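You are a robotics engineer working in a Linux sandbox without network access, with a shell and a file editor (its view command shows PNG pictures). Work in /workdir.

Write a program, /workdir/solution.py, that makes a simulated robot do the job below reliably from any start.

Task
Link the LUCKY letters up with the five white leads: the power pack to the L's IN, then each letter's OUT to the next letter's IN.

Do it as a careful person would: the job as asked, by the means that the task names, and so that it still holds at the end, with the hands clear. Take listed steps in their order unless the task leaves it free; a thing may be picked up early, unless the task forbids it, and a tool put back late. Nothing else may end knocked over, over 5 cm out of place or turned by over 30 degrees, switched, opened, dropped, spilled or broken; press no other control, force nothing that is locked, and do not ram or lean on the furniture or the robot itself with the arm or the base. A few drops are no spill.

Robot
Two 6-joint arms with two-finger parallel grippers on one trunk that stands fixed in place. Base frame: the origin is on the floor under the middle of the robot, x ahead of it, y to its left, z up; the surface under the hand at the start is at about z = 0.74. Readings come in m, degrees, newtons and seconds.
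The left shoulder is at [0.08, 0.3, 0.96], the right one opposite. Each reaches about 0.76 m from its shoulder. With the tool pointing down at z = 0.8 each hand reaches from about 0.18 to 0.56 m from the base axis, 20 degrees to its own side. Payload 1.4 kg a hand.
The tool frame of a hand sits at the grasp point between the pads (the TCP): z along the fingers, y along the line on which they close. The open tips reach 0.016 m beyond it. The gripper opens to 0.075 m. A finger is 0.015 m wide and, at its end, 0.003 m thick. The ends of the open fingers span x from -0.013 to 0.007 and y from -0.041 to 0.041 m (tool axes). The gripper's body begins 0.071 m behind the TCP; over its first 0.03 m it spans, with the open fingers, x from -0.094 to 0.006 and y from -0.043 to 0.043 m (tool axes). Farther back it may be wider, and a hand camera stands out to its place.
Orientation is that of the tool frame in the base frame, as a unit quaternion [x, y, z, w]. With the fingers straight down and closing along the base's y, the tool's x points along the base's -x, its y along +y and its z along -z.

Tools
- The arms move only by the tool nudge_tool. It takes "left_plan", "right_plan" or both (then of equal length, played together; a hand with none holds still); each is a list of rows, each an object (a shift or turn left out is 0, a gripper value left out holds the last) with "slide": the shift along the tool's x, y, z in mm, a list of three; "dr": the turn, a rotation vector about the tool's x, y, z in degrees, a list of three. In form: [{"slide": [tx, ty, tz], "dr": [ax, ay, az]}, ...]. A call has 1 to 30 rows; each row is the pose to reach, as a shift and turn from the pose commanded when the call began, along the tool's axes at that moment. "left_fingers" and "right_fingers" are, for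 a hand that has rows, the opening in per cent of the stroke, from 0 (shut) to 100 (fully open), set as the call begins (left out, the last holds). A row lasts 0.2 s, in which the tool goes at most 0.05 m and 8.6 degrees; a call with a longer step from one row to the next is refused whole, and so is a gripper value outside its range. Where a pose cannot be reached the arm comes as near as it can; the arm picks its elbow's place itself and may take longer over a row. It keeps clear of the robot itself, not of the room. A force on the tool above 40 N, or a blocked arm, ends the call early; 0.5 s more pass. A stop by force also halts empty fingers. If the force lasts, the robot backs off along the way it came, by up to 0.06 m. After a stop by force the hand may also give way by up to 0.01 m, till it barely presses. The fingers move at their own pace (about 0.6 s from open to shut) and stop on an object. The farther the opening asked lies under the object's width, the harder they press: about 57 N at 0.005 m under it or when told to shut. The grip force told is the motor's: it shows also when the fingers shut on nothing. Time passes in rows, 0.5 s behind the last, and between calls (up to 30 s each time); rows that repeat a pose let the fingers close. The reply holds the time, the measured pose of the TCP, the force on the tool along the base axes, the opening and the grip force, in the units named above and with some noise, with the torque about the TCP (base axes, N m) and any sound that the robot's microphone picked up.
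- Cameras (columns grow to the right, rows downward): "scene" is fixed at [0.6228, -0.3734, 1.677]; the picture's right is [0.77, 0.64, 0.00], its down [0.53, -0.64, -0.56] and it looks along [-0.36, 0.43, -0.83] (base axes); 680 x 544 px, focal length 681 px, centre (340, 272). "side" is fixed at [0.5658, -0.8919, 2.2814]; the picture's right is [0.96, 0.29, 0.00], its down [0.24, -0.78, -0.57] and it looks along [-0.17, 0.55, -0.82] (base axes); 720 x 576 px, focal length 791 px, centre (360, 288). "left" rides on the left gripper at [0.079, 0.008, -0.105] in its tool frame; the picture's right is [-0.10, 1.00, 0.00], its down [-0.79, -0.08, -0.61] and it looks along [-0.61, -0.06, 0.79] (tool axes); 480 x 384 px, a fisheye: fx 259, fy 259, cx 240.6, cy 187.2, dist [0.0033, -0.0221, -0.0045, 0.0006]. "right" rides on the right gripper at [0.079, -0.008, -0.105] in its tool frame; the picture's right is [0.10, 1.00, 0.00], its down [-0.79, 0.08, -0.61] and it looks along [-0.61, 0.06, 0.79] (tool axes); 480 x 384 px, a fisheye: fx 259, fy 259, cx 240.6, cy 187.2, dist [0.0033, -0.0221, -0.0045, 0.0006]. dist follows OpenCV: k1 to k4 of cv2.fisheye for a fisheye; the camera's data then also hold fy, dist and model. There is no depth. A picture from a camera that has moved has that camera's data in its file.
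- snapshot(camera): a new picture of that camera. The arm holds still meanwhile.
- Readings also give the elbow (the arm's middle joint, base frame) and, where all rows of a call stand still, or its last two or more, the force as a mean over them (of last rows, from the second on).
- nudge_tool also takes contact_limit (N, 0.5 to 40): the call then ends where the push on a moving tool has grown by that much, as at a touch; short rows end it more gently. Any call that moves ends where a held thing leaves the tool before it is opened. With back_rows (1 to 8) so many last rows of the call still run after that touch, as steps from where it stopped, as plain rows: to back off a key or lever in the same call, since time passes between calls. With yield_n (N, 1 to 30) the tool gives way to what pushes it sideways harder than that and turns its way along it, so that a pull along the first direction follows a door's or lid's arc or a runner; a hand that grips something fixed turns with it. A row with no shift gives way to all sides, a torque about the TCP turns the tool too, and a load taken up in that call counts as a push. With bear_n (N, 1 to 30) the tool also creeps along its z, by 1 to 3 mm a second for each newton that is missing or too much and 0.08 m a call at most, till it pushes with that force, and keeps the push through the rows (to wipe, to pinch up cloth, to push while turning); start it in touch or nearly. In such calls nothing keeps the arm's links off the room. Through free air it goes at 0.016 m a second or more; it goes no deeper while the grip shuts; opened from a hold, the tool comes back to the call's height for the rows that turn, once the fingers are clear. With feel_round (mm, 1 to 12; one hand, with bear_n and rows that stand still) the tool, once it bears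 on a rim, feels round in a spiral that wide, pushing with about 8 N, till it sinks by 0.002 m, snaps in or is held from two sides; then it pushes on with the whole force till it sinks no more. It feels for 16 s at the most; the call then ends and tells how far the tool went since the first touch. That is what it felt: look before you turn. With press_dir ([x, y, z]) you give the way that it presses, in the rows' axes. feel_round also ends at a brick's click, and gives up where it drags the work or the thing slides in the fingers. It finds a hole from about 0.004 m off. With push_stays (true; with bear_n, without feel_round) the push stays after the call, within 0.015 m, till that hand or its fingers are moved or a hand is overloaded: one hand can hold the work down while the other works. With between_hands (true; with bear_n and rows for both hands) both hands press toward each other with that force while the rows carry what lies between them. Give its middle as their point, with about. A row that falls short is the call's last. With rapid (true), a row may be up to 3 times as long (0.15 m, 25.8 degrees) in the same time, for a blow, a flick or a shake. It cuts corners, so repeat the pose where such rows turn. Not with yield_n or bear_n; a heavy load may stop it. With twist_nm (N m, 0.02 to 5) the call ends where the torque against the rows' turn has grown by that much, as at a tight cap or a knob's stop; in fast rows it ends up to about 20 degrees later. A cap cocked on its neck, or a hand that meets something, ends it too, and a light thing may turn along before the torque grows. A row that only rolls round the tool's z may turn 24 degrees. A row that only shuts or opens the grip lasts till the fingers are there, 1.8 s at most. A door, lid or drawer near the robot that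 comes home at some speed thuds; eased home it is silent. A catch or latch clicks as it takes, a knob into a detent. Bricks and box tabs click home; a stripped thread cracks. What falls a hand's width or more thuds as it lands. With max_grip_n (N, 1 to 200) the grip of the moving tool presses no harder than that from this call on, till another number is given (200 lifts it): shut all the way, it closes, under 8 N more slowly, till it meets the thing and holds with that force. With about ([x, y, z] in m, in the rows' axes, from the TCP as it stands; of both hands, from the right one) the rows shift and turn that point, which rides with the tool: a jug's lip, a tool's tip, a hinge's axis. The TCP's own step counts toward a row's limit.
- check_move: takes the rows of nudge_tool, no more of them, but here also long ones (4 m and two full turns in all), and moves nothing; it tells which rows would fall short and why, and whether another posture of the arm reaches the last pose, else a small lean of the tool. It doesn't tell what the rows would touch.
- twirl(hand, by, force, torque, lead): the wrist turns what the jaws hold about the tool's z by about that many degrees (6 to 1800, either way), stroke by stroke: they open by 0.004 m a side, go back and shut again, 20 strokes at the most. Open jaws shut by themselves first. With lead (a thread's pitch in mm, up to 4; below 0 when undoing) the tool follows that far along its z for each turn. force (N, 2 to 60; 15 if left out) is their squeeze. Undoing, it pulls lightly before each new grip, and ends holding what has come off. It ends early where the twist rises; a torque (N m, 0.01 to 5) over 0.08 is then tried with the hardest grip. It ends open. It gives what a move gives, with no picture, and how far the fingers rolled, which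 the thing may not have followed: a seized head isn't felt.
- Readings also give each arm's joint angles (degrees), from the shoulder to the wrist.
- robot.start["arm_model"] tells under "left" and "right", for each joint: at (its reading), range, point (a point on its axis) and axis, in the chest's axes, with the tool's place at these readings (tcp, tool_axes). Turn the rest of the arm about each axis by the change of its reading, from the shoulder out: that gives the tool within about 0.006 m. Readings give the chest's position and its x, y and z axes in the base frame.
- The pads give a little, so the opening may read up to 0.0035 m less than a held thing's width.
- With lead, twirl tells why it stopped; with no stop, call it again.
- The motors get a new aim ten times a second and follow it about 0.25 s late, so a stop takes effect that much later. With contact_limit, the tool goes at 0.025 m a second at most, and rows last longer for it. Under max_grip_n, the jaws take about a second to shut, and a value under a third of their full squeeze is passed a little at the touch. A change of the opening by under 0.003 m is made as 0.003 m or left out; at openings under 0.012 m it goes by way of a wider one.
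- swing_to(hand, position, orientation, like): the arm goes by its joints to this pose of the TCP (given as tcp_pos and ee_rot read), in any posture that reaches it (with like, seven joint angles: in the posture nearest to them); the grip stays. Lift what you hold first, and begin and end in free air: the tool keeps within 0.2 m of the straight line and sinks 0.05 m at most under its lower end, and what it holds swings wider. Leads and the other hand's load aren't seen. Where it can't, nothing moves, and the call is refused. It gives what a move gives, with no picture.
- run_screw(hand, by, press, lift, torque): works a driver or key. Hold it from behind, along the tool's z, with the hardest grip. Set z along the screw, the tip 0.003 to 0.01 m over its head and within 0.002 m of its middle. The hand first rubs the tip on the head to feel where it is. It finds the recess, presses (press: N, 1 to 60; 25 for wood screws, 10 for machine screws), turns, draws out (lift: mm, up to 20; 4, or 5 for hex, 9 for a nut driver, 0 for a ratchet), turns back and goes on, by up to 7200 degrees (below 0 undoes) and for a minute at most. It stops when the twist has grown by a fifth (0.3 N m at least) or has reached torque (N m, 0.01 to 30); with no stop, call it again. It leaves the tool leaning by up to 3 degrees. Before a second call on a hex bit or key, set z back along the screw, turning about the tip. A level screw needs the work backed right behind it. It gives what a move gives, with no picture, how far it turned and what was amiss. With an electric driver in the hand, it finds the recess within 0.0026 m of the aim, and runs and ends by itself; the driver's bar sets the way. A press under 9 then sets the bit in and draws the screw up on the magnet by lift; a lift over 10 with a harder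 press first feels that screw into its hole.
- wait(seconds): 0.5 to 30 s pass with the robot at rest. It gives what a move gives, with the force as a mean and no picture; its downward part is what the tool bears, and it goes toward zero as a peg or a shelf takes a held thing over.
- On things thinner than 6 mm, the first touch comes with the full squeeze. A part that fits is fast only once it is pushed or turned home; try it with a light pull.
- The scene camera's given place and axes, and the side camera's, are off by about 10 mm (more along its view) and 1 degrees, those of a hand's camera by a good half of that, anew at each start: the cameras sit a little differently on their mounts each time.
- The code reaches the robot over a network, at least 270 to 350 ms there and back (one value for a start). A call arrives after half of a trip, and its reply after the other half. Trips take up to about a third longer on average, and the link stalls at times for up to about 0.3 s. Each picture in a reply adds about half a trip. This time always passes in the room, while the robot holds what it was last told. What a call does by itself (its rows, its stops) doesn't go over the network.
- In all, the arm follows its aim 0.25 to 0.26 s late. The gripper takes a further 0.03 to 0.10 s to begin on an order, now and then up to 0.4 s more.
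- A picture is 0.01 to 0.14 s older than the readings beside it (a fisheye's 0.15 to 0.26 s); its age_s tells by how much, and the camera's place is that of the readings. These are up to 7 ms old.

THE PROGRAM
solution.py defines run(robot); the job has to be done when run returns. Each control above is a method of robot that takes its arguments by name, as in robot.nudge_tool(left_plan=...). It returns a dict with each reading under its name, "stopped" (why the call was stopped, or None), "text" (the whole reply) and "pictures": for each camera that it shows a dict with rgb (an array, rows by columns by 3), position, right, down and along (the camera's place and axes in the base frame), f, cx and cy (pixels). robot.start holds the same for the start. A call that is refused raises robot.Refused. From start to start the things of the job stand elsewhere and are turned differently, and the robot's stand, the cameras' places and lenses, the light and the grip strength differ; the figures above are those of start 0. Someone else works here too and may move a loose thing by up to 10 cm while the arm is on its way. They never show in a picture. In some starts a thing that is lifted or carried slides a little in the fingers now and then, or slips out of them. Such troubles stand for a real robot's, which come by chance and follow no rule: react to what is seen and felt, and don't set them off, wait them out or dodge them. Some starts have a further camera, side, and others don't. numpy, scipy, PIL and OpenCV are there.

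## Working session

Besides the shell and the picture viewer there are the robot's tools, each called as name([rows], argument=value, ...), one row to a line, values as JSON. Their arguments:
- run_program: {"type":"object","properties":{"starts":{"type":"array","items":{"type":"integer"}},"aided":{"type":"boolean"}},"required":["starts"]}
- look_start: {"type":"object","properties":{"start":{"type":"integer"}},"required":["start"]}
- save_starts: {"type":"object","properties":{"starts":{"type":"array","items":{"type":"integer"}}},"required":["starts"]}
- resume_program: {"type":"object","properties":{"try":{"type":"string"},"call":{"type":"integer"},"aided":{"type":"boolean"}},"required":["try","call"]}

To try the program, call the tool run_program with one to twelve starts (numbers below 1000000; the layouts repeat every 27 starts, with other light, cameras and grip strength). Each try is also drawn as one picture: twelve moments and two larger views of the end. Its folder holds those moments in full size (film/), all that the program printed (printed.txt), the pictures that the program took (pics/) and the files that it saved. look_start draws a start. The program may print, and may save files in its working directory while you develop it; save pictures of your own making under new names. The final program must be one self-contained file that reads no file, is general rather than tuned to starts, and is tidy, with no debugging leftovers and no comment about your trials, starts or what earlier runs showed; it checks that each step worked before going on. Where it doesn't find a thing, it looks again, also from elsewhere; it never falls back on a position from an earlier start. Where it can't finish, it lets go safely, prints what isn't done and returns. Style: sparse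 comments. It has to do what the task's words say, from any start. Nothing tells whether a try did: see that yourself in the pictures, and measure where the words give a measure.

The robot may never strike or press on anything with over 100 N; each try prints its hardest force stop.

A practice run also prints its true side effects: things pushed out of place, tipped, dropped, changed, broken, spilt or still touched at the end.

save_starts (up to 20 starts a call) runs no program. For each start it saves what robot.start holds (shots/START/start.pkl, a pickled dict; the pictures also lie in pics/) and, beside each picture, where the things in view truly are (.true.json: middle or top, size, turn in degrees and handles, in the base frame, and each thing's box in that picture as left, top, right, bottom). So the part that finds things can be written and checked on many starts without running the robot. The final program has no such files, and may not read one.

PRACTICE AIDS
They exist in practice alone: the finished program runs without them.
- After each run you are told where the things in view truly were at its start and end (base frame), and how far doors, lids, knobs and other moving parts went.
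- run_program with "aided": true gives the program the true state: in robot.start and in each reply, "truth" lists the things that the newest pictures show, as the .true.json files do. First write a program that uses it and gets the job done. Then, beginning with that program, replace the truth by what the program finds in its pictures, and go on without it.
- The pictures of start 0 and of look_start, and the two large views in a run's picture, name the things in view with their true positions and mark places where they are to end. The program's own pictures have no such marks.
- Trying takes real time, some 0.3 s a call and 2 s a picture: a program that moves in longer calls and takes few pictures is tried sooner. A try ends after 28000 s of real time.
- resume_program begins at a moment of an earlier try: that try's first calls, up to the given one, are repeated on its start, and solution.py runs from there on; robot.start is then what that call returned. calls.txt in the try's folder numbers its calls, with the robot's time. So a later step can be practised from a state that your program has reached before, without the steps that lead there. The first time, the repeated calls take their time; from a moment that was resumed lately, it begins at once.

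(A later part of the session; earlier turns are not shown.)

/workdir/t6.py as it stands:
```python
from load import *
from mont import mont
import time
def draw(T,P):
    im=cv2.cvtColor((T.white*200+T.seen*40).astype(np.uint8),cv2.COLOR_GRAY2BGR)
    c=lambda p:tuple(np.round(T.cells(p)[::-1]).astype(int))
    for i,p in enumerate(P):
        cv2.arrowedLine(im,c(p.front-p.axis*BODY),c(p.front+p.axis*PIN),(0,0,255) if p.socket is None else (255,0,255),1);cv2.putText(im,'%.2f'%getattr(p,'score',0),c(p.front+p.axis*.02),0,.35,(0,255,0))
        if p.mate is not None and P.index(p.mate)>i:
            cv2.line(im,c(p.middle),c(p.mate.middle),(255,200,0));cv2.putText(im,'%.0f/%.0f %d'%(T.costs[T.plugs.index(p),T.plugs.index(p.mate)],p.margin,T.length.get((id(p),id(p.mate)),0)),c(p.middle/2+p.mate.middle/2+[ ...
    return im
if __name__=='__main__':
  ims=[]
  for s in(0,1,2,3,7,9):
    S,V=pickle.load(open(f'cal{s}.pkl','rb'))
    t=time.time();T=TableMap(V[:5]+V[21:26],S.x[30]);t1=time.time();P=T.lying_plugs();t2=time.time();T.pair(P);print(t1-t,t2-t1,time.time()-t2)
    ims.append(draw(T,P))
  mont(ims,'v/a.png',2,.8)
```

```bash
cd /workdir && cat job.py && cat devrun.py
```

```text
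from hand import *
from itertools import product
log = lambda *a: None  # DBG
note = lambda *a: None  # DBG
FORCE, PULL = False, set()  # DBG

TILT = np.radians(46)
PINCH = np.array([-0.001, 0, 0.0115])
OPENING, HOVER = 31, 0.015
SEARCH = [(0,), (0.07, -0.07), (0.2, 0.03, -0.14), (0.3, 0.12, -0.04, -0.2, -0.36)]
NAMES = ["power pack", "L", "U", "C", "K", "Y"]


def grasp_pose(plug, turn, tilt):
    R = attitude(plug.yaw + turn, tilt)
    return plug.middle - R @ PINCH, R


class Hold:
    """A plug between the fingers: its front and axis in the tool's frame."""

    def __init__(self, hand, plug, p, R):
        self.hand, self.width, self.doubts = hand, plug.WIDTH, 0
        middle, self.axis = (plug.middle - p) @ R * [1, 0, 1], unit(plug.axis @ R * [1, 0, 1])
        self.front = middle + self.axis * BODY / 2

    def firm(self):
        return self.width[0] < self.hand.gap < self.width[1]

    def check(self, touching=False):
        """Look at the plug again; false if it has left the fingers, has turned in them, can't be made out or is blocked."""
        view = self.hand.look()
        if not self.firm():
            log('   gap', self.hand.gap)  # DBG
            return False
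        frame = view.axes @ np.array([self.axis, [0, 1, 0], np.cross(self.axis, [0, 1, 0])]).T
        front, axis = view.tcp + view.axes @ self.front, frame[:, 0]
        spread = np.array([1e-4, 0.002, 0.002, 0.001, 0.04, 0.01])
        fit = fit_plug([view], front, axis, spread, (2, 1.5), frame, True)
        best = fit[2]
        for slid in () if best > 0.8 else (0, -0.0015, 0.0015, -0.003, 0.003, -0.005, 0.005)[:3 if touching else 7]:
            other = fit_plug([view], front + frame[:, 2] * slid, axis, spread, (3, 2, 1.5), frame, True)
            score = other[2] - 0.06 - 15 * abs(slid) - 1.5 * np.linalg.norm(other[1] - axis)
            if score > best:
                if abs(slid) > 0.002: log('   SLID', slid, best)  # DBG
                best, fit = score, other
        log('   held', (fit[0] - view.tcp) @ view.axes * 1000, np.degrees([np.arctan2(*(fit[1] @ view.axes)[[0, 2]]), (fit[1] @ view.axes)[1]]), 'q %.2f gap %.1f marks %d' % (fit[2], self.hand.gap * 1000, len(view.marks)))  # DBG
        if fit[2] > 0.52:
            self.front, self.axis, self.doubts = (fit[0] - view.tcp) @ view.axes, fit[1] @ view.axes, 0
        elif not touching:
            self.doubts += 1
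        return touching or self.doubts < 4 and abs(self.tilt - TILT) < np.radians(7) and np.linalg.norm(self.hand.force) < 22

    @property
    def tilt(self):
        """The lean of the tool that holds the plug level."""
        return np.pi / 2 + np.arctan2(self.axis[0], self.axis[2])

    def tip(self):
        p, R = self.hand.pose()
        return p + R @ (self.front + self.axis * PIN)


class Job:
    def __init__(self, robot):
        self.survey = Survey()
        self.hands = [Hand(robot, side, self.survey) for side in ("left", "right")]
        self.pushed, self.seated, self.done, self.worked = set(), set(), [False] * 5, False

    def use(self, hand):
        for other in self.hands:
            if other is not hand:
                self.park(other)
        return hand

    def park(self, hand):
        if not hand.parked:
            hand.parked = hand.travel(np.array([0.3, 0.3 * hand.sign, 0.9]), attitude(0, 0))

    def calibrate(self):
        stations = np.array([(32, 30, 87, 0, -10), (30, 15, 87, 0, -10), (30, 2, 86, -15, 5), (33, -5, 85, -20, 38),
                             (31, 10, 85, 25, 30), (36, 20, 85, -20, 38), (33, 27, 85, 10, 35), (30, 29, 88, 0, 0)])
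        for shift in ((0, 0, 0), (2, -3, 1), (-1, -1, 3)):
            for hand in self.hands:
                self.use(hand)
                for x, y, z, yaw, tilt in stations + np.r_[shift, 0, 0]:
                    R = attitude(np.radians(yaw * hand.sign), np.radians(tilt))
                    hand.travel(np.array([x, y * hand.sign, z]) / 100, R, 100)
                    self.survey.views.append(hand.look())
                views = [v for v in self.survey.views if v.side == hand.side]
                tips = find_fingertips(views)
                if tips is not None:
                    self.survey.tips[hand.side] = views[0], tips
            if self.survey.find_row() and len(self.survey.tips) == 2:
                self.survey.learn_labels()
                log('row', self.survey.trials, self.survey.x[30:] * 1000, *['\n    %s %s' % (np.degrees(x[:9]), x[9:] * 1000) for x in (self.survey.x[:15], self.survey.x[15:30])])  # DBG
                return True
            log('ROW not found', getattr(self.survey, 'trials', None), list(self.survey.tips))  # DBG
        return False

    def linked(self, n):
        return {2 * n, 2 * n + 1} <= self.seated

    def look_round(self, n, shifts):
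        """Map the table round link n; returns the map and the plugs on it, paired."""
        survey, views = self.survey, []
        ys = survey.sockets()[:, 1]
        for y in np.clip(ys[2 * n:2 * n + 2].mean() + np.array(shifts), ys[-1] - 0.08, ys[0] + 0.08):
            hand = self.use(self.hands[int(y < 0)])
            for x, z, tilt in ((survey.x[30] - 0.105, 0.89, 15), (survey.x[30] - 0.2, 0.91, -3)):
                hand.travel(np.array([x, y, z]), attitude(0, np.radians(tilt)), 0)
                views.append(hand.look())
        table = TableMap(views, survey.x[30])
        plugs = [p for p in (self.inspect(k, views) for k in range(10)) if p]
        raised = [p.front - p.axis * back for p in plugs for back in (0.005, 0.013, 0.021, 0.029)]
        plugs = [p for p in plugs if p.socket // 2 == n or not self.linked(p.socket // 2)]
        plugs += [p for p in table.lying_plugs()
                  if all(np.linalg.norm(p.middle - table.shadow(P, p.middle)) > 0.009 for P in raised)]
        table.pair(plugs)
        note(table, plugs)  # DBG
        return table, plugs

    def inspect(self, k, views):
        """The plug in socket k, if there is one; notes whether it is home."""
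        socket, inward = self.survey.sockets()[k], self.survey.inward
        near = [v for v in views if v.shows(socket - np.outer([0, 0.03], inward)).all() and abs(v.pos[1] - socket[1]) < 0.16]
        spread = np.array([0.005, 0.001, 0.0003, 0.01, 0.03, 0.05])
        for view in sorted(near, key=lambda v: np.linalg.norm(v.pos - socket))[:2]:
            fits = [fit_plug([view], socket - inward * out, inward, spread, (3, 2, 1.5)) for out in (0.001, 0.005)]
            front, axis, quality = max(fits, key=lambda f: f[2])
            out = (socket - front) @ inward
            if quality > 0.45: log('  socket', k, 'out %.1f q %.2f' % (out * 1000, quality), (front - socket)[1:] * 1000, 'dy %.2f' % (view.pos[1] - socket[1]))  # DBG
            if quality > 0.6 and out < PIN and abs((front - socket) @ self.survey.along) < 0.003:
                if out < 0.0003:
                    self.seated.add(k)
                if out > 0.0025:
                    self.seated.discard(k)
                return Plug(front, inward, k)
        if any(k in v.marks for v in near):
            self.seated.discard(k)
            self.pushed.discard(k)
        return Plug(socket - inward * 0.004 * (k not in self.seated), inward, k) if k in self.pushed else None

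    def hover(self, hand, plug, turn, tilt, drift):
        """Line the fingers up just over a plug; returns the TCP's place for the grasp, or None if the plug has gone."""
        goal = None
        for gain in (1, 0.9, 0.7, 0.6, 0.6, 0.6, 0):
            view = hand.look()
            if plug.socket is None and not plug.find_again(view, goal is None):
                log('  LOST', gain, plug.last)  # DBG
                return None
            if goal is None and plug.pitch < 0 and np.isfinite(hand.strain(*grasp_pose(plug, turn, tilt + plug.pitch))):
                tilt += plug.pitch
            p, R = grasp_pose(plug, turn, tilt)
            aim = p + UP * HOVER - drift
            off = hand.pose()[0] - aim
            log('  over', off * 1000, 'refit', *getattr(plug, 'last', ()), len(view.marks))  # DBG
            if goal is not None and (not gain or (abs(off @ heading(plug.yaw)) < 0.0015 and abs(off @ R[:, 1]) < 0.002)):
                return p
            goal = hand.joints(aim, R) if goal is None else goal - gain * hand.slide(off)
            if not hand.run_up(goal, -UP):
                hand.barred.append((p, R))
                return None

    def take(self, hand, plug, turn, tilt):
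        """Come straight down on a plug and shut the fingers on it."""
        (p, R), drift = grasp_pose(plug, turn, tilt), np.zeros(3)
        if not self.use(hand).travel(p + UP * 0.055, R, OPENING):
            hand.barred.append((p, R))
            return None
        for _ in range(3):
            p = self.hover(hand, plug, turn, tilt, drift)
            if p is None:
                return None
            for least in (0, 0.0017):
                height = hand.pose()[0][2] - p[2]
                if height > least and not hand.go_on(-UP * (min(height, 0.02) + 0.0015 * (plug.socket is None))):
                    return None
            off = hand.pose()[0] - p
            log('  down', off * 1000, hand.force)  # DBG
            if abs(off @ heading(plug.yaw)) < 0.0035 and abs(off @ R[:, 1]) < 0.006:
                break
            log('  DRIFT')  # DBG
            drift += 0.8 * off * [1, 1, 0]
        hand.send([hand.q] * 2, 0)
        shut, R = hand.pose()
        hold = Hold(hand, plug, (p + off + shut) / 2, R)
        log('  shut', (hand.pose()[0] - p) * 1000, hold.front * 1000, hand.gap)  # DBG
        return hold if hold.firm() and np.linalg.norm(shut - p) < 0.01 else None

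    def let_go(self, hand):
        hand.send([hand.q] * 2, OPENING + 6)
        p, R = hand.pose()
        hand.move(np.r_[min(p[0], self.survey.x[30] - 0.024), p[1], p[2] + 0.03], R, 0.01)

    def carry(self, hold, p, R):
        """Draw the plug out from under any cord, lift it over the others and bring the tool above a pose."""
        hand, (here, now) = hold.hand, hold.hand.pose()
        back = here - 0.017 * unit(now @ hold.axis * [1, 1, 0]) + 0.002 * UP
        if np.isfinite(hand.strain(back, now)):
            hand.move(back, now, 0.006)
        here = hand.pose()[0]
        lift = np.r_[min(here[0], self.survey.x[30] - 0.05), here[1], here[2] + 0.036]
        return hand.move(lift, now, 0.008) and hand.move(np.r_[p[:2], lift[2]], R, 0.014, 2) and hold.firm()

    def put_down(self, hold, clear=0.075):
        hand, (p, R) = hold.hand, hold.hand.pose()
        p[0] = min(p[0], self.survey.x[30] - clear)
        lowest = min((R @ P)[2] for P in (PINCH, hold.front, hold.front - hold.axis * BODY))
        if hand.move(p, R, 0.008):
            hand.move(np.r_[p[:2], TABLE + PLUG_R + 0.002 - lowest], R, 0.005, 2)

    def miss(self, hold, k):
        """How deep the pin's tip is in a socket, and how it lies off the socket's axis."""
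        off = hold.tip() - self.survey.sockets()[k]
        depth = off @ self.survey.inward
        log('  tip', np.r_[depth, off[1:]] * 1000, hold.hand.force)  # DBG
        return depth, off - depth * self.survey.inward

    def facing(self, hold, k, out):
        R = attitude(self.survey.yaw, hold.tilt)
        return self.survey.sockets()[k] - self.survey.inward * out - R @ (hold.front + hold.axis * PIN), R

    def creep(self, hold, k):
        """Go on along the axis till the pin bears; false if it strays."""
        hand = hold.hand
        first, off = self.miss(hold, k)
        for gone in np.arange(0.003, 0.023, 0.003):
            if not hand.go_on(0.003 * self.survey.inward - 0.5 * off) or not hold.check(True):
                return False
            depth, off = self.miss(hold, k)
            if np.linalg.norm(off) > 0.0016:
                return False
            if depth < first + gone - 0.0028 or depth > 0.005:
                break
        return True

    def press(self, hold, k):
        """Push straight in with a growing force, till the plug snaps home."""
        hand, inward = hold.hand, self.survey.inward
        slide, lead = hand.slide(inward), hand.lead(inward, hold.tip())
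        first = depth = self.miss(hold, k)[0]
        rest, inside = hand.q + np.clip(slide / 1.5, -1, 1) * hand.FRICTION, False
        for force in (2, 6, 11, 16, 20, 23, 25, 26, 26, 12, 26, 12, 27):
            log('  press', force)  # DBG
            home, pressed = k in self.seated, hand.send([rest + slide * (depth - first) + lead * force] * 2)
            if hand.snap:
                log('  SNAP')  # DBG
                self.seated.add(k)
            if home or not pressed or not hold.firm() or np.linalg.norm(hand.force) > (30 if hand.snap else 35):
                break
            if not inside and not hold.check(True):
                break
            depth, off = self.miss(hold, k)
            if not inside and np.linalg.norm(off) > 0.002:
                break
            inside = force > 5
        if inside or k in self.seated:
            self.pushed.add(k)
        hand.relax()
        return k in self.pushed

    def pull_out(self, hold, k):
        """Draw out a plug that won't go home, and lay it down well away from what was in its way."""
        hand, rest = hold.hand, hold.hand.q
        lead = hand.lead(0.3 * UP - self.survey.inward, hold.tip())
        for force in range(4, 26, 3):
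            log('  pull', force)  # DBG
            pulled = hand.send([rest + lead * force] * 2)
            if self.miss(hold, k)[0] < -0.01:
                self.pushed.discard(k)
            if not pulled or not hold.firm() or k not in self.pushed:
                break
        hand.relax()
        if k not in self.pushed:
            self.put_down(hold, 0.11)

    def plug_in(self, hold, k):
        hand, inward = hold.hand, self.survey.inward
        if not (hold.check() and self.carry(hold, *self.facing(hold, k, 0.022))
                and hand.move(*self.facing(hold, k, 0.016), 0.008) and hold.check()):
            return False
        goal = hand.joints(*self.facing(hold, k, 0.008))
        for gain in (0.9,) + (0.6,) * 9:
            log('  run up')  # DBG
            if not hand.run_up(goal, inward) or not hold.check():
                return False
            depth, off = self.miss(hold, k)
            if not -0.016 < depth < 0.004 or np.linalg.norm(off) > 0.015:
                return False
            goal = goal - gain * hand.slide(off + inward * (depth + 0.007))
            if np.linalg.norm(off) < 0.0012 and self.creep(hold, k) and self.press(hold, k):
                return True
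        return False

    def direct(self, plug, k, wish):
        """The arm and the turn of the grasp from which a plug can go straight into socket k."""
        seat = grasp_pose(Plug(self.survey.sockets()[k], self.survey.inward), 0, TILT)
        turns = np.radians([0, -10, 10, -20, 20, -28, 28] if plug.socket is None else [0])
        ways = [(hand.strain(*grasp_pose(plug, turn, TILT)) + hand.strain(*seat) + 2 * abs(turn - wish), hand, turn)
                for hand, turn in product(self.hands, turns)]
        strain, hand, turn = min(ways, key=lambda w: w[0])
        log('direct', k, plug.front * 1000, 'yaw %.0f' % np.degrees(plug.yaw), hand.side, 'turn %.0f strain %.2f' % (np.degrees(turn), strain))  # DBG
        return (hand, turn) if np.isfinite(strain) else None

    def detour(self, table, plug, k):
        """The arm, turn, tilt and free spot for laying a plug down in front of socket k."""
        survey, spots, ways = self.survey, [], []
        outs = np.arange(0.06, 0.14, 0.015) + 0.06 * isinstance(plug, Cord)
        shifts = np.arange(-0.09 if k % 2 else -0.015 if k else -0.06, 0.14, 0.015)
        for out, shift, yaw in product(outs, shifts, (0, -0.6, 0.6, -1.3, 1.3)):
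            front = survey.sockets()[k] - survey.inward * out + survey.along * shift
            spot = Plug(np.r_[front[:2], TABLE + PLUG_R], heading(yaw))
            spots.append((8 * out + 10 * abs(shift) + 2 * abs(yaw) + 6 * table.crowding(spot, 0), spot))
        spots.sort(key=lambda s: s[0])
        for hand, tilt, turn in product(self.hands, np.radians([30, 15, 0, -15]), np.radians([0, -20, 20, 180])):
            p, R = grasp_pose(plug, turn, tilt)
            strain = hand.strain(p, R) + 2 * abs(np.sin(turn))
            for cost, spot in spots if np.isfinite(strain) else ():
                if ways and strain + cost > min(w[0] for w in ways):
                    break
                end = grasp_pose(spot, turn, tilt)
                swing = rotvec(R.T @ end[1])
                if np.linalg.norm(swing) < 2.4 and np.isfinite(hand.strain(*end) + hand.strain((p + end[0]) / 2, R @ rot(swing / 2))):
                    ways.append((strain + cost, hand, turn, tilt, spot))
                    break
        return min(ways, key=lambda w: w[0])[1:] if ways else None

    def lay_aside(self, table, plug, k, by_cord=False):
        """Move a plug into the open before socket k, by its cord if need be; false if no arm can."""
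        for grip in [plug] * (not by_cord) + table.cord_grips(plug):
            way = self.detour(table, grip, k)
            if way:
                hand, turn, tilt, spot = way
                log('DETOUR', type(grip).__name__, grip.front * 1000, hand.side, np.degrees([turn, tilt, spot.yaw]), spot.front * 1000)  # DBG
                hold = self.take(hand, grip, turn, tilt)
                if hold:
                    self.carry(hold, *grasp_pose(spot, turn, tilt))
                    self.put_down(hold)
                self.let_go(hand)
                return True
        log('NO WAY')  # DBG
        return False

    def handle(self, table, plug, k, goes):
        """One go at bringing a plug to socket k, varied by the goes before; false if no arm can take it."""
        way, lying = self.direct(plug, k, np.radians([0, 0, 0, 20, -20][goes % 5])), plug.socket is None
        doubtful = k ^ 1 in self.pushed and not plug.sure and goes < 2
        if FORCE and lying and goes == 0 and k % 2 == 0 and self.lay_aside(table, plug, k, True): return True  # DBG
        if lying and (not way or doubtful or goes % 3 == 2) and self.lay_aside(table, plug, k, goes in (3, 5, 8)):
            return True
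        if not way:
            return False
        hand, turn = way
        hold = self.take(hand, plug, turn, TILT)
        if hold and not lying and goes % 3 == 2 and (self.survey.sockets()[k] - plug.front) @ plug.axis > 0.0012:
            self.pull_out(hold, k)
        elif hold and not lying:
            self.press(hold, k)
        elif hold and not self.plug_in(hold, k):
            log('FAILED', k)  # DBG
            self.put_down(hold)
        self.let_go(hand)
        if k in PULL and k in self.seated: PULL.discard(k); hold = self.take(hand, Plug(self.survey.sockets()[k], self.survey.inward, k), 0, TILT); self.seated.discard(k); self.pull_out(hold, k); self.let_go(hand)  # DBG
        return True

    def make_room(self, table, plugs, n, own):
        """Move a plug of another lead, without crossing that lead, from where link n's cord would come to lie over it."""
        socket, survey = self.survey.sockets()[2 * n + 1], self.survey
        strays = [p for p in plugs if p.socket is None and p.mate and p.mate.socket is None and p not in (own, own.mate)
                  and (socket - p.front) @ survey.inward < 0.175 and (p.middle - socket) @ survey.along < 0.02]
        if not strays or n == 4:
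            return False
        plug = min(strays, key=lambda p: p.middle[1])
        if plug.middle[1] > plug.mate.middle[1] > survey.sockets()[2 * n + 2, 1] - 0.04:
            plug = plug.mate
        log('ROOM', n, plug.front * 1000)  # DBG
        return self.lay_aside(table, plug, 2 * n + 2 + int(plug.middle[1] < plug.mate.middle[1]))

    def choose(self, table, plugs, n, goes):
        """The plug to handle next for link n, and its socket."""
        ends, sockets = (2 * n, 2 * n + 1), self.survey.sockets()
        inside = [p for p in plugs if p.socket in ends]
        for plug in inside:
            if plug.socket not in self.seated:
                return plug, plug.socket
        if inside:
            mate = inside[0].mate
            return (mate, inside[0].socket ^ 1) if mate and mate.socket is None else None
        free = [p for p in plugs if p.socket is None and p.mate and p.mate.socket is None]
        if not free:
            return None
        first = max(free, key=lambda p: (p.middle + p.mate.middle) @ [0.3, 1, 0])
        lead = sorted((first, first.mate), key=lambda p: -p.middle[1])

        def cost(plug, k, side):
            apart = sockets[k] - plug.mate.front
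            overhead = sum(np.linalg.norm((sockets[j] - plug.front)[:2]) < 0.04 for j in self.pushed)
            return np.linalg.norm(apart[:2]) + 2 * max(0, 0.05 - side * apart[1]) + 0.5 * table.crowding(plug) + overhead

        return sorted(zip(lead, ends, (1, -1)), key=lambda c: cost(*c))[goes // 3 % 2][:2]

    def link(self, n):
        lost = goes = cleared = 0
        while lost < len(SEARCH) and goes < 10:
            table, plugs = self.look_round(n, SEARCH[lost])
            if self.linked(n):
                log('LINK', n, [(p.socket, p.mate and p.mate.socket, p.sure) for p in plugs if p.socket is not None])  # DBG
                return not any(p.sure and p.mate.socket is None for p in plugs if p.socket in (2 * n, 2 * n + 1))
            choice, before = self.choose(table, plugs, n, goes), len(self.seated)
            if choice and cleared < 4 and self.make_room(table, plugs, n, choice[0]):
                cleared += 1
            elif choice and self.handle(table, *choice, goes):
                lost, goes, self.worked = 0, 0 if len(self.seated) > before else goes + 1, True
            else:
                lost += 1
        return False

    def work(self):
        """Link the letters in turn, then go over them again till nothing more needs doing."""
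        if not self.calibrate():
            return
        for _ in range(3):
            self.worked = False
            for hand in self.hands:
                hand.barred.clear()
            for n in range(5):
                self.done[n] = self.link(n)
            if not self.worked:
                break

    def withdraw(self):
        for hand in self.hands:
            if not hand.parked and hand.pose()[0][2] < 0.84:
                self.let_go(hand)
            self.park(hand)


def run(robot):
    job = Job(robot)
    try:
        job.work()
    except robot.Refused as refusal:
        print("A move was refused:", refusal)
    job.withdraw()
    for n, done in enumerate(job.done):
        if not done:
            print(f"Not done: the link from the {NAMES[n]} to the {NAMES[n + 1]}.")
    return job  # DBG
import job,hand,core,cv2,numpy as np,traceback,time
from rec import Rec
from t6 import draw
def go(robot,force=False,pull=()):
    job.PULL=set(pull)
    robot=Rec(robot);job.log=robot.log;n=[0];t=time.time();job.FORCE=force
    def note(T,P):
        cv2.imwrite('map%02d.png'%n[0],draw(T,P));robot.log('MAP',n[0],*['%s(%d,%d,%d)%s'%('' if p.socket is None else 'S%d'%p.socket,*np.round(p.front[:2]*1000),round(np.degrees(p.yaw)),'>%d%s'%(P.index(p.mate),'' if p.sure else '?') if p.mate else '') for p in P]);n[0]+=1
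    job.note=note;J=[];o=job.Job.__init__
    def init(s,r): o(s,r);J.append(s)
    job.Job.__init__=init
    try: job.run(robot)
    finally: robot.log('END',len(J[0].seated),'%.0f s'%(time.time()-t));robot.dump(S=J[0].survey)
```

```bash
cd /workdir && sed -n 320,365p core.py
```

```text
        self.x, best = self.prior.copy(), None
        for view in self.views:
            view.marks, view.slack = {}, np.zeros(6)
        self.fit(2)
        for x in np.arange(0.40, 0.68, 0.04):
            found = [rings_on_plane(v, np.array([x, v.pos[1], SOCKET_Z]), heading(-np.pi / 2), 0.36, 0.06, 0.0008)
                     for v in self.views]
            score = sum(s - 0.75 for f in found for _, s in f)
            if best is None or score > best[0]:
                best = score, x, [(v, np.array([uv for uv, _ in f])) for v, f in zip(self.views, found) if f]
        _, x, seen = best
        if sum(len(uv) for _, uv in seen) < 12:
            return False
        wrists = [3, 4, 5, 18, 19, 20]

        def off_line(a):
            self.x[wrists], errors = a[:6], [a[:6] / self.spread[wrists]]
            for view, uv in seen:
                self.place(view)
                normal = unit(np.cross([a[6], 0, SOCKET_Z] - view.pos, [0, 1, 0]))
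                errors.append(view.sight(uv) @ view.R.T @ normal / 0.008)
            return np.concatenate(errors)

        a = np.r_[np.zeros(6), x]
        for loss in ("soft_l1", "cauchy"):
            a = least_squares(off_line, a, loss=loss, max_nfev=25).x
        on_line = np.abs(off_line(a)[6:]) < 3
        ys = np.vstack([v.hit(uv, a[6] * heading(0), heading(0)) for v, uv in seen])[on_line, 1]
        starts = np.arange(-0.1, 0.7, 0.002)
        apart = np.abs(starts[:, None, None] - SOCKET_RUN[None, :, None] - ys).min(1)
        self.x[30:32] = self.prior[30:32] = a[6], starts[np.exp(-0.5 * (apart / 0.012) ** 2).sum(1).argmax()]
        for gate, noise in ((20, 4), (12, 2), (6, 1), (3, 0.5)):
            for view, uv in seen:
                d = np.linalg.norm(view.project(self.sockets())[:, None] - uv, axis=2)
                view.marks = {k: uv[d[k].argmin()] for k in range(10)
                              if d[k].min() < gate and d[:, d[k].argmin()].argmin() == k}
            self.fit(2, noise)
        matched = sum((v.miss < 1).sum() for v in self.views if v.marks)
        self.trials = matched, len(ys), len(on_line)  # DBG
        for _ in range(2):
            for view in self.views:
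                self.measure(view)
            self.fit()
        self.found = len({k for v in self.views for k in v.marks}) == 10 and matched > 0.85 * len(ys)
        return self.found
```

```bash
cd /workdir && ls runs | tail -30 && grep -h "  down" runs/0{19,20,21}_*/out.txt | head -80
```

```text
014_start1
014_start2
014_start5
015_start17
015_start26
015_start3
015_start7
015_start8
015_start9
016_start22
016_start30
017_start49
018_start33
018_start34
018_start36
018_start37
018_start39
018_start57
019_start13
019_start20
019_start33
019_start34
020_start23
020_start25
021_start11
021_start14
021_start15
021_start16
021_start18
021_start4
[46]   down [-0.31 -0.91 -0.87] [0.7 0.6 4.3]
[66]   down [-1.81  1.5   1.48] [-3.7  1.5 12.8]
[114]   down [-0.93  0.73  0.58] [-2.4  0.6  8.4]
[160]   down [-1.89  0.45  1.22] [-2.8  1.4 10.2]
[202]   down [-1.11  1.08  0.44] [-1.2 -0.8  4.8]
[250]   down [-1.06  2.18 -0.1 ] [-1.3  0.6  6.2]
[296]   down [-2.65 -0.76 -0.14] [-2.1 -1.8  6.6]
[341]   down [-1.75 -0.76  0.4 ] [-1.6  0.   7.4]
[387]   down [-3.97 -0.11 -0.8 ] [-4.4  0.6 11.2]
[397]   down [ 1.9   0.58 -0.63] [ 0.5 -0.6  4.6]
[456]   down [-2.56  0.88  0.01] [-3.6  1.4 12.1]
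[506]   down [-1.45 -0.18 -0.49] [-1.7 -1.6  8.7]
[46]   down [-1.96 -0.78  0.89] [-2.7 -0.3  7.4]
[86]   down [-1.49 -0.46  1.11] [ 0.6 -0.1  4.6]
[132]   down [-0.62 -0.48  1.45] [0.  0.3 3.5]
[172]   down [-1.26  0.51  1.49] [-1.3 -0.2  4. ]
[224]   down [-0.6  -2.98  0.16] [-3.1 -0.9  8.8]
[266]   down [-0.78  0.01  0.27] [-2.4 -0.7  4.7]
[312]   down [-2.73 -0.2   0.08] [-0.2  0.   6.6]
[357]   down [-1.24 -0.48 -2.01] [ 0.4 -0.7  2.8]
[402]   down [-0.81  0.89 -0.44] [-0.1  0.9  5.8]
[445]   down [-1.75  1.77 -0.46] [ 0.6 -1.4  5.5]
[54]   down [ 0.07  1.47 -0.03] [-0.7 -1.   2.9]
[75]   down [ 1.74 -1.03 -0.07] [0.4 0.2 3.5]
[98]   down [-1.55  0.29  1.03] [-3.5  0.6  6.7]
[142]   down [-0.74  1.09  0.82] [-2.3  1.6  7.5]
[183]   down [-1.66  0.39  1.11] [-2.2 -0.4  6.7]
[225]   down [ 1.03 -0.14  1.48] [ 0.5 -0.6  4.8]
[275]   down [-0.3   1.14  0.26] [-1.7  0.3  7. ]
[321]   down [-1.54 -0.87  0.05] [-0.6  0.3  6.3]
[370]   down [-2.09 -0.48  0.45] [-1.8  1.8  6.8]
[418]   down [-1.43  0.21  0.57] [-0.9 -3.4  5.8]
[466]   down [-2.3  -0.48  0.84] [-2.9  1.  10.7]
[512]   down [-2.31  0.99  0.42] [-1.  -0.5  4.7]
[46]   down [-1.85  1.44  0.03] [-1.9 -0.6  5.5]
[88]   down [-0.73  2.1  -0.95] [0.7 0.2 3.5]
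[132]   down [-2.57 -2.56  0.6 ] [-1.3 -0.2  5.7]
[177]   down [-0.61  0.63 -0.6 ] [-0.8 -0.6  5.6]
[224]   down [-0.96 -1.22  1.04] [-1.4 -1.7  9.2]
[269]   down [-0.41 -1.39  1.08] [-0.8 -0.3  6.2]
[315]   down [-1.46 -0.53 -1.45] [ 0.  -0.7  3.9]
[334]   down [-2.79 -1.32 -1.35] [-0.9 -0.6  5.8]
[363]   down [-0.94 -0.86  1.29] [-0.4  1.2  5.8]
[405]   down [-1.89 -2.03  0.58] [-3.4 -3.1  9.4]
[455]   down [-2.    0.44  0.48] [-3.  -0.3  9.8]
[499]   down [-0.48  0.23  0.73] [-0.2 -1.   4.7]
[46]   down [-2.09 -1.14  0.21] [-0.9 -2.1  5.9]
[87]   down [-0.24  0.61 -0.57] [0.9 0.6 3.2]
[109]   down [-1.74 -0.89  0.54] [-0.3 -0.5  4.1]
[156]   down [-1.03 -0.21  0.41] [-1.7  0.3  6.6]
[202]   down [-1.34 -0.5  -0.94] [-0.4  0.1  4.3]
[223]   down [-1.25 -0.02 -0.65] [-0.4  0.2  3.9]
[244]   down [-1.87  0.94  0.79] [-2.8  0.8  8.4]
[287]   down [ 0.71 -0.98  0.49] [ 0.7 -1.1  5.2]
[334]   down [-2.13  0.43  0.79] [-1.4 -1.3  4.8]
[373]   down [-0.86  0.14  0.67] [-0.1 -1.5  3. ]
[402]   down [-2.81  0.16  0.04] [-2.   0.5  5.7]
[444]   down [-0.65 -0.64 -1.17] [-1.4  1.3  5. ]
[474]   down [ 0.85 -0.17  0.27] [-0.1 -1.4  2.4]
[496]   down [-0.57  2.06  0.65] [0.1 1.3 3.4]
[517]   down [ 0.75  0.5  -0.46] [0.4 0.6 2.5]
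[540]   down [-0.89  0.71 -0.45] [0.  0.7 3.7]
[561]   down [-1.3  -2.67 -0.07] [-1.2 -0.5  5.9]
[608]   down [-0.92 -1.14  0.08] [-2.1  0.2  5. ]
[647]   down [-0.45 -1.51 -0.21] [ 1.1 -0.5  4.1]
[671]   down [-0.24  0.65 -2.08] [0.3 0.4 3.7]
[690]   down [-0.05 -0.27 -0.98] [-0.1  1.1  4.9]
[709]   down [-2.52 -1.99  0.42] [-2.1  0.1  7.3]
[754]   down [-0.4  -1.94  0.29] [ 0.  -1.9  6.7]
[801]   down [-2.83 -1.15 -0.37] [-2.2  0.5  8. ]
[844]   down [-0.67 -1.76 -1.27] [ 0.5 -0.2  3.5]
[872]   down [ 1.98  0.54 -0.42] [-3.8 -0.5  5.8]
[903]   down [-2.48  1.06 -1.11] [-1.2 -1.9  5.3]
[928]   down [-0.87  0.59 -0.14] [ 0.5 -1.5  5.9]
[971]   down [-1.45 -0.99  0.04] [ 0.7 -1.2  4.4]
[46]   down [-3.41  1.81  0.24] [-4.1 -1.7 10.8]
[90]   down [-1.25  0.45 -0.03] [ 0.  -0.8  5.4]
[127]   down [-2.25  0.79 -0.43] [-0.6 -0.7  3. ]
[151]   down [-1.55 -0.19  0.28] [-1.6  1.8  6.8]
[198]   down [-1.29  1.61  0.61] [-0.8 -0.6  5.7]
```

```bash
cd /workdir && cat t10.py && cat summ.py && cat rec.py
```

```text
import rec,re,glob,sys,numpy as np,pickle
from core import *
from multiprocessing import Pool
def arr(s): return np.array(s.split(),float)
def grasps(d):
    L=rec.load(d);V={v.call:v for v in L['views']};g=None;out=[];prev=''
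    for l in open(d+'/out.txt'):
        m=re.search(r'direct (\d) \[(.*?)\] yaw',l)
        if m: g=dict(d=d[5:],z=arr(m[2])[2],held=[],ok=False);out.append(g)
        if g is None: continue
        if 'DETOUR' in l: g=None;continue
        m=re.search(r'down \[(.*?)\]',l)
        if m: g['down']=arr(m[1])/1000
        m=re.search(r'shut \[(.*?)\] \[(.*?)\]',l)
        if m: g['shut']=arr(m[1])/1000;g['f0']=arr(m[2])/1000
        m=re.search(r'\[(\d+)\]    held',l)
        if m: g['held'].append((V[int(m[1])],not(len(g['held'])<2 or 'run up' in prev)))
        if 'narrow' not in l: prev=l
    return [g for g in out if g['held'] and g['z']<750]
def check(view,F,A,touching,mode):
    frame=view.axes@np.array([A,[0,1,0],np.cross(A,[0,1,0])]).T
    front,axis=view.tcp+view.axes@F,frame[:,0]
    spread=np.array([1e-4,0.002,0.002,0.001,0.04,0.01])
    fit=fit_plug([view],front,axis,spread,(2,1.5),frame,True)
    if mode==0:
        if fit[2]<.8:
            w=fit_plug([view],front,axis,spread,(4,2,1.5),frame,True);fit=w if w[2]>fit[2]+.1 else fit
        if fit[2]<.6 and not touching:
            slid=[fit_plug([view],front+axis*by,axis,spread*2,(8,4,2,1.5),frame,True) for by in(0,-.005,.005)]
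            fit=next((f for f in slid if f[2]>.78 and f[1]@axis>np.cos(np.radians(7))),fit)
    elif fit[2]<.8:
        sh=(0,-.0015,.0015) if touching else (0,-.0015,.0015,-.003,.003,-.005,.005)
        o=[fit_plug([view],front+frame[:,2]*by,axis,spread,(3,2,1.5),frame,True) for by in sh]
        sc=[f[2]-.06-15*abs(by)-1.5*np.linalg.norm(f[1]-axis) for f,by in zip(o,sh)];b=int(np.argmax(sc))
        if sc[b]>fit[2]: fit=o[b]
    if fit[2]>.52: F,A=(fit[0]-view.tcp)@view.axes,fit[1]@view.axes
    return F,A,fit[2]
def job(d):
    res=[]
    for g in grasps(d):
        R=g['held'][0][0].axes;a=unit(np.cross(R[:,1],UP));a*=np.sign(a@R[:,2]);r={}
        for name,mode,mix in(('old',0,0),('new',1,0),('newdown',1,1),('newhalf',1,.6)):
            F,A=g['f0']+mix*((g['shut']-g['down'])@R)*[1,0,1],unit(a@R*[1,0,1]);o=[]
            for v,t in g['held']:
                F,A,q=check(rec.fill(v),F,A,t,mode);o.append((q,np.degrees(np.arctan2(A[0],A[2])),*(F+A*PIN)*1000,t))
            r[name]=np.array(o)
        res.append((g['d'],g['held'][0][0].call,r))
    return res
if __name__=='__main__':
    D=sorted(sum((glob.glob('runs/%s*'%a) for a in sys.argv[1:]),[]))
    R=sum(Pool(4).map(job,D),[]);pickle.dump(R,open('t10.pkl','wb'))
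    for n in R[0][2]:
        q=np.concatenate([r[2][n][:,0] for r in R]);p=np.concatenate([r[2][n][:,1] for r in R]);q0=np.array([r[2][n][0,0] for r in R])
        j=np.concatenate([np.linalg.norm(np.diff(r[2][n][:,2:5],axis=0),axis=1) for r in R])
        print(n,'q %.3f q0 %.3f low %d pitch %.2f sd %.2f out %d jumps %.2f big %d'%(q.mean(),q0.mean(),(q<.55).sum(),p.mean(),p.std(),(abs(p+44)>4).sum(),j.mean(),(j>1.5).sum()))
    for d,c,r in R:
        if any(abs(r[n][:,1]+44).max()>4.5 for n in r):
            print(d,c)
            for n in r: print('   %8s'%n,*['%.0f/%.2f'%(x[1],x[0]) for x in r[n]])
"""dev: short summary of runs"""
import sys,re,glob,numpy as np
for d in sorted(sum((glob.glob('runs/%s*'%a) for a in sys.argv[1:]),[])):
    t=open(d+'/out.txt').read();L=t.split('\n')
    c=lambda k:sum(k in l for l in L)
    outs={}
    for m in re.finditer(r'socket (\d) out (\S+) q (\S+)',t): outs[int(m[1])]=float(m[2])
    print(d[5:],[l for l in L if 'END' in l][-1:] ,*['%s=%d'%(k.strip(),c(k)) for k in('MAP','  over','run up','FAILED','LOST','DETOUR','NO WAY','STOP','SHORT','   gap','SLID','TIPPED','  pull','DRIFT','ROOM','Cord','ROW','?') if c(k)],'out',[outs.get(k) for k in range(10)])
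    for l in L:
        m=re.search(r'LINK (\d) (.*)',l)
        if m and '(%d, %d, True)'%(2*int(m[1]),2*int(m[1])+1) not in m[2]: print('   ',l)
    p=open(d+'/printed.txt').read().strip()
    if p: print('    PRINTED',p[-300:])
"""dev: recording proxy"""
import pickle,copy,numpy as np,core
np.set_printoptions(suppress=True,linewidth=200,precision=2)
class Rec:
    def __init__(s,robot):
        s.robot=robot;s.start=robot.start;s.Refused=robot.Refused;s.calls=[];s.f=open('out.txt','w');s.views=[];s.n=0;s.last=robot.start;s.keep={}
        o=core.View.__init__
        def init(v,*a): o(v,*a);v.call=s.n;v.truth=s.last.get('truth');s.views.append(v)
        core.View.__init__=init
    def __getattr__(s,k):
        def call(**kw):
            r=getattr(s.robot,k)(**kw)
            s.n+=1
            s.last=r;s.calls.append((k,kw,{a:b for a,b in r.items() if a!='pictures'}))
            if r.get('stopped'): s.log('STOP',r['stopped'][:110])
            if 'out of reach' in r.get('text',''): s.log('SHORT',r['text'][r['text'].find('out of reach'):].split('\n')[0][45:150])
            return r
        return call
    def log(s,*a): print('[%d]'%s.n,*a,file=s.f,flush=True)
    def dump(s,**kw):
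        for v in s.views: v.rgb=v.white=None;v.lens={a:b for a,b in v.lens.items() if a!='rgb'}
        pickle.dump(dict(calls=s.calls,views=s.views,start={a:b for a,b in s.start.items() if a!='pictures'},**kw,**s.keep),open('log.pkl','wb'))
def load(d):
    import glob,cv2
    L=pickle.load(open(d+'/log.pkl','rb'));F=[f for f in sorted(glob.glob(d+'/pics/*.png'),key=lambda f:int(f.split('/')[-1].split('_')[0])) if not f.split('/')[-1].startswith('000') and f.endswith(('left.png','right.png'))]
    for v,f in zip(L['views'],F): v.file=f
    return L
def fill(v):
    import cv2
    if v.rgb is None:
        v.rgb=cv2.imread(v.file)[...,::-1].copy();w=v.rgb[...,2]-np.float32(.45)*v.rgb[...,0];v.white=np.maximum(w,w/4)
    return v
```

```bash
cd /workdir && grep -n "STOP" -B8 -A6 runs/021_start18/out.txt | head -60; grep -n "^\[4[89][0-9]\]\|^\[5[0-4][0-9]\]" runs/021_start18/out.txt | head -90
```

```text
2-    [-0.22  0.65 -0.02  0.11 -2.04 -4.32 -0.65 -0.23 -0.52] [ -5.6    7.3    9.27 -10.92   0.11   8.16] 
3-    [-0.06  0.91  0.43  4.9  -0.22 -3.04  0.03 -0.36 -0.47] [ 5.26 -3.87 -6.5  10.92 -0.11  1.32]
4-[38] MAP 0 (397,153,-12)>3 (340,-14,-33)>2 (369,25,-30)>1 (387,106,-13)>0
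5-[38] direct 1 [386.74 106.14 746.08] yaw -13 left turn 0 strain 0.55
6-[41]   over [-6.63  4.05 34.71] refit [0.98 0.25 0.91] 0.96875 8
7-[43]   over [-3.28  1.48 -3.13] refit [0.25 0.16 0.33] 0.75369036 9
8-[45]   over [0.6  0.65 1.25] refit [-0.12  0.09 -0.26] 0.8987028 9
9-[47]   down [-0.66  1.41  3.41] [-10.8   7.5  21.5]
10:[48] STOP stopped in row 2 (left hand): the force on the tool passed its limit at 40 N (the readings are from after the 
11-[49]   shut [ 2.2  -0.99  4.65] [-5.92  0.   23.47] 0.0123
12-[50]    held [-6.05 -1.08 23.35] [-40.99  -0.19] q 0.88 gap 12.3 marks 8
13-[55]    held [-7.62 -1.3  21.95] [-44.17  -0.4 ] q 0.70 gap 12.3 marks 6
14-[55]   run up
15-[57]    held [-7.04 -1.29 22.51] [-46.19  -0.52] q 0.69 gap 12.3 marks 6
16-[57]   tip [-10.39   1.74  -3.46] [-5.5  0.9  2.5]
396:[482]    held [-11.5   -0.19  22.51] [-46.42  -0.03] q 0.78 gap 11.3 marks 8
397:[482]   run up
398:[484]    held [-11.31  -0.4   22.71] [-46.     0.04] q 0.81 gap 11.3 marks 8
399:[484]   tip [-12.77   1.25  -5.63] [-4.8  0.6  3.7]
400:[484]   run up
401:[486]    held [-11.02  -0.44  23.  ] [-45.34   0.16] q 0.45 gap 11.3 marks 8
402:[486]   tip [-7.93  1.95 -0.42] [-6.1 -0.8  1. ]
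403:[486]   run up
404:[488]    held [-11.03  -0.37  22.99] [-45.28   0.13] q 0.78 gap 11.3 marks 8
405:[488]   tip [-6.84  2.01 -1.35] [-6.4  0.5  2.4]
406:[488]   run up
407:[490]    held [-8.78 -0.67 25.1 ] [-37.89   0.24] q 1.00 gap 11.3 marks 8
408:[490]   tip [-7.67  0.93 -3.91] [-5.2  0.4  1.4]
409:[490]   run up
410:[492]    held [-8.37 -0.55 25.41] [-37.56   0.15] q 1.00 gap 11.3 marks 9
411:[492]   tip [-7.09 -0.11 -2.05] [-5.6 -0.1  2.3]
412:[492]   run up
413:[494]    held [-8.54 -0.65 25.28] [-37.6    0.04] q 1.00 gap 11.3 marks 8
414:[494]   tip [-7.31 -0.21 -1.02] [-5.4  0.1  3.3]
415:[494]   tip [-7.31 -0.21 -1.02] [-5.4  0.1  3.3]
416:[496]    held [-8.54 -0.44 25.28] [-37.55   0.01] q 1.00 gap 11.3 marks 8
417:[496]   tip [-4.26  0.05 -0.06] [-5.8  1.4  1.9]
418:[498]    held [-8.73 -0.57 25.13] [-37.61  -0.03] q 1.00 gap 11.3 marks 8
419:[498]   tip [-0.85  0.3   0.14] [-6.   0.7  2.1]
420:[500]    held [-8.43 -0.57 25.36] [-37.55  -0.12] q 1.00 gap 11.3 marks 8
421:[500]   tip [ 0.98 -0.38 -1.7 ] [-6.7  0.3  2.3]
422:[500]   run up
423:[502]    held [-8.67 -0.49 25.17] [-37.5   -0.27] q 1.00 gap 11.3 marks 8
424:[502]   tip [-7.15 -0.46 -0.06] [-4.7 -0.7  2.3]
425:[502]   tip [-7.15 -0.46 -0.06] [-4.7 -0.7  2.3]
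426:[504]    held [-8.36 -0.64 25.41] [-37.39  -0.26] q 0.97 gap 11.3 marks 8
427:[504]   tip [-3.9  -0.2  -0.58] [-6.2  0.7  2.7]
428:[506]    held [-8.71 -0.56 25.14] [-37.56  -0.43] q 1.00 gap 11.3 marks 8
429:[506]   tip [-0.89 -0.01  0.97] [-5.8  0.4  1.7]
430:[508]    held [-8.16 -0.67 25.56] [-37.42  -0.36] q 0.97 gap 11.3 marks 8
431:[508]   tip [ 0.33  0.13 -0.69] [-6.   0.4  2.4]
432:[510]    held [-8.39 -0.84 25.38] [-37.33  -0.56] q 1.00 gap 11.3 marks 8
433:[510]   tip [ 1.36 -0.04 -2.65] [-6.3  0.8  2.8]
434:[510]   run up
435:[512]    held [-8.34 -0.91 25.42] [-37.17  -0.83] q 1.00 gap 11.3 marks 8
436:[512]   tip [-6.74 -1.58  0.55] [-5.2 -0.4  2.8]
437:[512]   run up
438:[514]    held [-8.49 -0.78 25.3 ] [-37.27  -0.92] q 1.00 gap 11.3 marks 9
439:[514]   tip [-8.09 -0.14 -1.03] [-6.3  0.   2.3]
440:[514]   tip [-8.09 -0.14 -1.03] [-6.3  0.   2.3]
441:[516]    held [-8.18 -0.83 25.54] [-37.13  -1.08] q 0.97 gap 11.3 marks 8
442:[516]   tip [-4.9   0.24 -0.01] [-6.6  0.2  1.4]
443:[518]    held [-8.17 -0.92 25.54] [-36.91  -1.17] q 0.93 gap 11.3 marks 8
444:[518]   tip [-1.   0.5 -0.2] [-5.8  0.4  2.2]
445:[520]    held [-8.16 -0.82 25.55] [-37.17  -1.23] q 0.97 gap 11.3 marks 8
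446:[520]   tip [ 0.54  0.11 -0.57] [-6.4  1.   2.3]
447:[522]    held [-8.53 -0.98 25.27] [-36.91  -1.27] q 1.00 gap 11.3 marks 8
448:[522]   tip [ 1.12 -0.11 -3.15] [-6.3  0.6  2.3]
449:[522]   run up
450:[524]    held [-8.96 -0.78 24.95] [-37.04  -1.03] q 0.97 gap 11.3 marks 9
451:[524]   tip [-7.88  0.01 -0.09] [-6.2  0.6  2.2]
452:[524]   tip [-7.88  0.01 -0.09] [-6.2  0.6  2.2]
453:[526]    held [-8.64 -0.8  25.19] [-36.78  -1.12] q 0.93 gap 11.3 marks 8
454:[526]   tip [-3.52  0.36 -0.5 ] [-6.1  0.   2.5]
455:[528]    held [-8.87 -0.96 25.02] [-37.03  -0.92] q 1.00 gap 11.3 marks 8
456:[528]   tip [-0.32  0.77  0.18] [-5.8  0.5  1.9]
457:[530]    held [-8.55 -0.84 25.26] [-36.69  -1.  ] q 0.93 gap 11.3 marks 8
458:[530]   tip [ 0.73  0.23 -0.04] [-5.1  0.1  2.1]
459:[532]    held [-9.27 -0.77 24.72] [-36.39  -0.83] q 1.00 gap 11.1 marks 8
460:[532]   tip [ 2.03 -0.67 -1.43] [-6.6  0.1  2.1]
461:[534]    held [-8.44 -0.71 25.32] [-34.13  -0.87] q 0.84 gap 10.8 marks 8
462:[534]   tip [ 1.59 -0.72 -2.78] [-8.3 -0.3  4.5]
463:[534] FAILED 7
464:[543]   socket 5 out -0.3 q 1.00 [0.07 0.08] dy -0.09
465:[543]   socket 9 out -1.6 q 0.48 [0.18 0.01] dy 0.16
466:[543] MAP 13 (458,-191,11)>3 (374,-328,-34)>2 (348,-369,-34)>1 (452,-260,0)>0
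467:[543] direct 7 [ 452.06 -260.39  746.09] yaw -0 right turn 0 strain 0.59
468:[546]   over [-7.53  2.04 35.34] refit [ 0.64  0.14 -0.24] 0.9375 10
469:[548]   over [-7.01 -0.05 -6.52] refit [ 0.05  0.02 -0.02] 0.84375 8
```

```bash
cd /workdir && python3 - <<'E'
import re,glob,numpy as np
rows=[]
for d in sorted(glob.glob('runs/0{}*'.format('')) ):
    if d[5:8] not in('018','019','020','021'): continue
    for l in open(d+'/out.txt'):
        m=re.search(r'\[(\d+)\]   down \[(.*?)\] \[(.*?)\]',l)
        if m: rows.append((d[5:],int(m[1]),np.array(m[2].split(),float),np.array(m[3].split(),float)))
F=np.array([r[3][2] for r in rows]);H=np.array([r[2][2] for r in rows])
print(len(F),np.percentile(F,[5,25,50,75,90,95,99]),np.percentile(H,[5,25,50,75,90,95,99]))
for r in rows:
    if r[3][2]>12: print(r)
E
```

```text
289 [ 3.     3.9    5.5    7.3    8.96  10.76  17.036] [-1.246 -0.4    0.26   0.82   1.4    1.672  3.434]
('019_start13', 66, array([-1.81,  1.5 ,  1.48]), array([-3.7,  1.5, 12.8]))
('019_start13', 456, array([-2.56,  0.88,  0.01]), array([-3.6,  1.4, 12.1]))
('021_start11', 391, array([-1.21, -1.52,  2.66]), array([-9.1, -2.4, 16.3]))
('021_start11', 482, array([-1.54, -2.13,  2.29]), array([-8.3, -0.3, 16.1]))
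('021_start11', 527, array([-1.49, -1.98,  2.16]), array([-8.2, -2.9, 17. ]))
('021_start16', 46, array([-2.59,  3.04,  1.13]), array([-4.3,  0.9, 12.2]))
('021_start18', 47, array([-0.66,  1.41,  3.41]), array([-10.8,   7.5,  21.5]))
('021_start18', 92, array([-0.56,  2.71,  3.05]), array([-6.7,  0.2, 14. ]))
('021_start18', 144, array([-1.54, -1.33,  3.7 ]), array([-8.4,  3.8, 17.3]))
('021_start18', 193, array([-1.91,  1.25,  3.79]), array([-7.3,  7.8, 19.1]))
('021_start18', 642, array([-2.21,  0.29,  0.82]), array([-3.7,  2.3, 12.2]))
```

```bash
cd /workdir && python3 - <<'E'
import re,glob,numpy as np
G=[]
for d in sorted(glob.glob('runs/0*')):
    if d[5:8] not in('019','020','021','018'): continue
    g=None
    for l in open(d+'/out.txt'):
        if 'shut' in l: g=[d[5:],l[:6],[]];G.append(g)
        m=re.search(r'\[(\d+)\]    held \[(.*?)\] \[(.*?)\] q (\S+)',l)
        if m and g: g[2].append((float(m[3].split()[0]),float(m[4])))
P=np.array([x for g in G for x in g[2]])
print(len(P),np.percentile(P[:,0],[0.5,1,5,25,50,75,95,98,99,99.5]))
for g in G:
    if g[2] and (max(x[0] for x in g[2])>-40.5 or min(x[0] for x in g[2])<-49.5): print(g[0],g[1],*['%.0f/%.2f'%x for x in g[2]])
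E
```

```text
2035 [-48.2379 -47.5494 -45.813  -44.75   -44.16   -43.61   -42.46   -39.8956
 -37.5534 -37.0553]
018_start33 [972]  -40/0.50 -43/0.88
018_start34 [357]  -42/0.93 -42/0.87 -42/0.90 -43/0.87 -39/0.60 -38/0.75 -38/0.75 -38/0.75 -38/0.75
018_start34 [396]  -34/0.67 -32/0.53
018_start34 [464]  -40/0.80 -40/0.80 -40/0.80 -35/0.85
018_start34 [491]  -42/0.77 -42/0.90 -42/0.90 -38/0.87 -38/0.75 -38/0.87 -38/0.87 -38/0.87
020_start23 [873]  -38/0.67 -39/0.76 -38/0.70
021_start18 [49]   -41/0.88 -44/0.70 -46/0.69 -51/0.77 -54/1.00 -53/1.00 -55/1.00 -58/0.70 -60/0.67 -60/0.19 -61/0.57
021_start18 [476]  -44/0.90 -46/0.78 -46/0.81 -45/0.45 -45/0.78 -38/1.00 -38/1.00 -38/1.00 -38/1.00 -38/1.00 -38/1.00 -38/1.00 -37/0.97 -38/1.00 -37/0.97 -37/1.00 -37/1.00 -37/1.00 -37/0.97 -37/0.93 -37/0.97 -37/1.00 -37/0.97 -37/0.93 -37/1.00 -37/0.93 -36/1.00 -34/0.84
```

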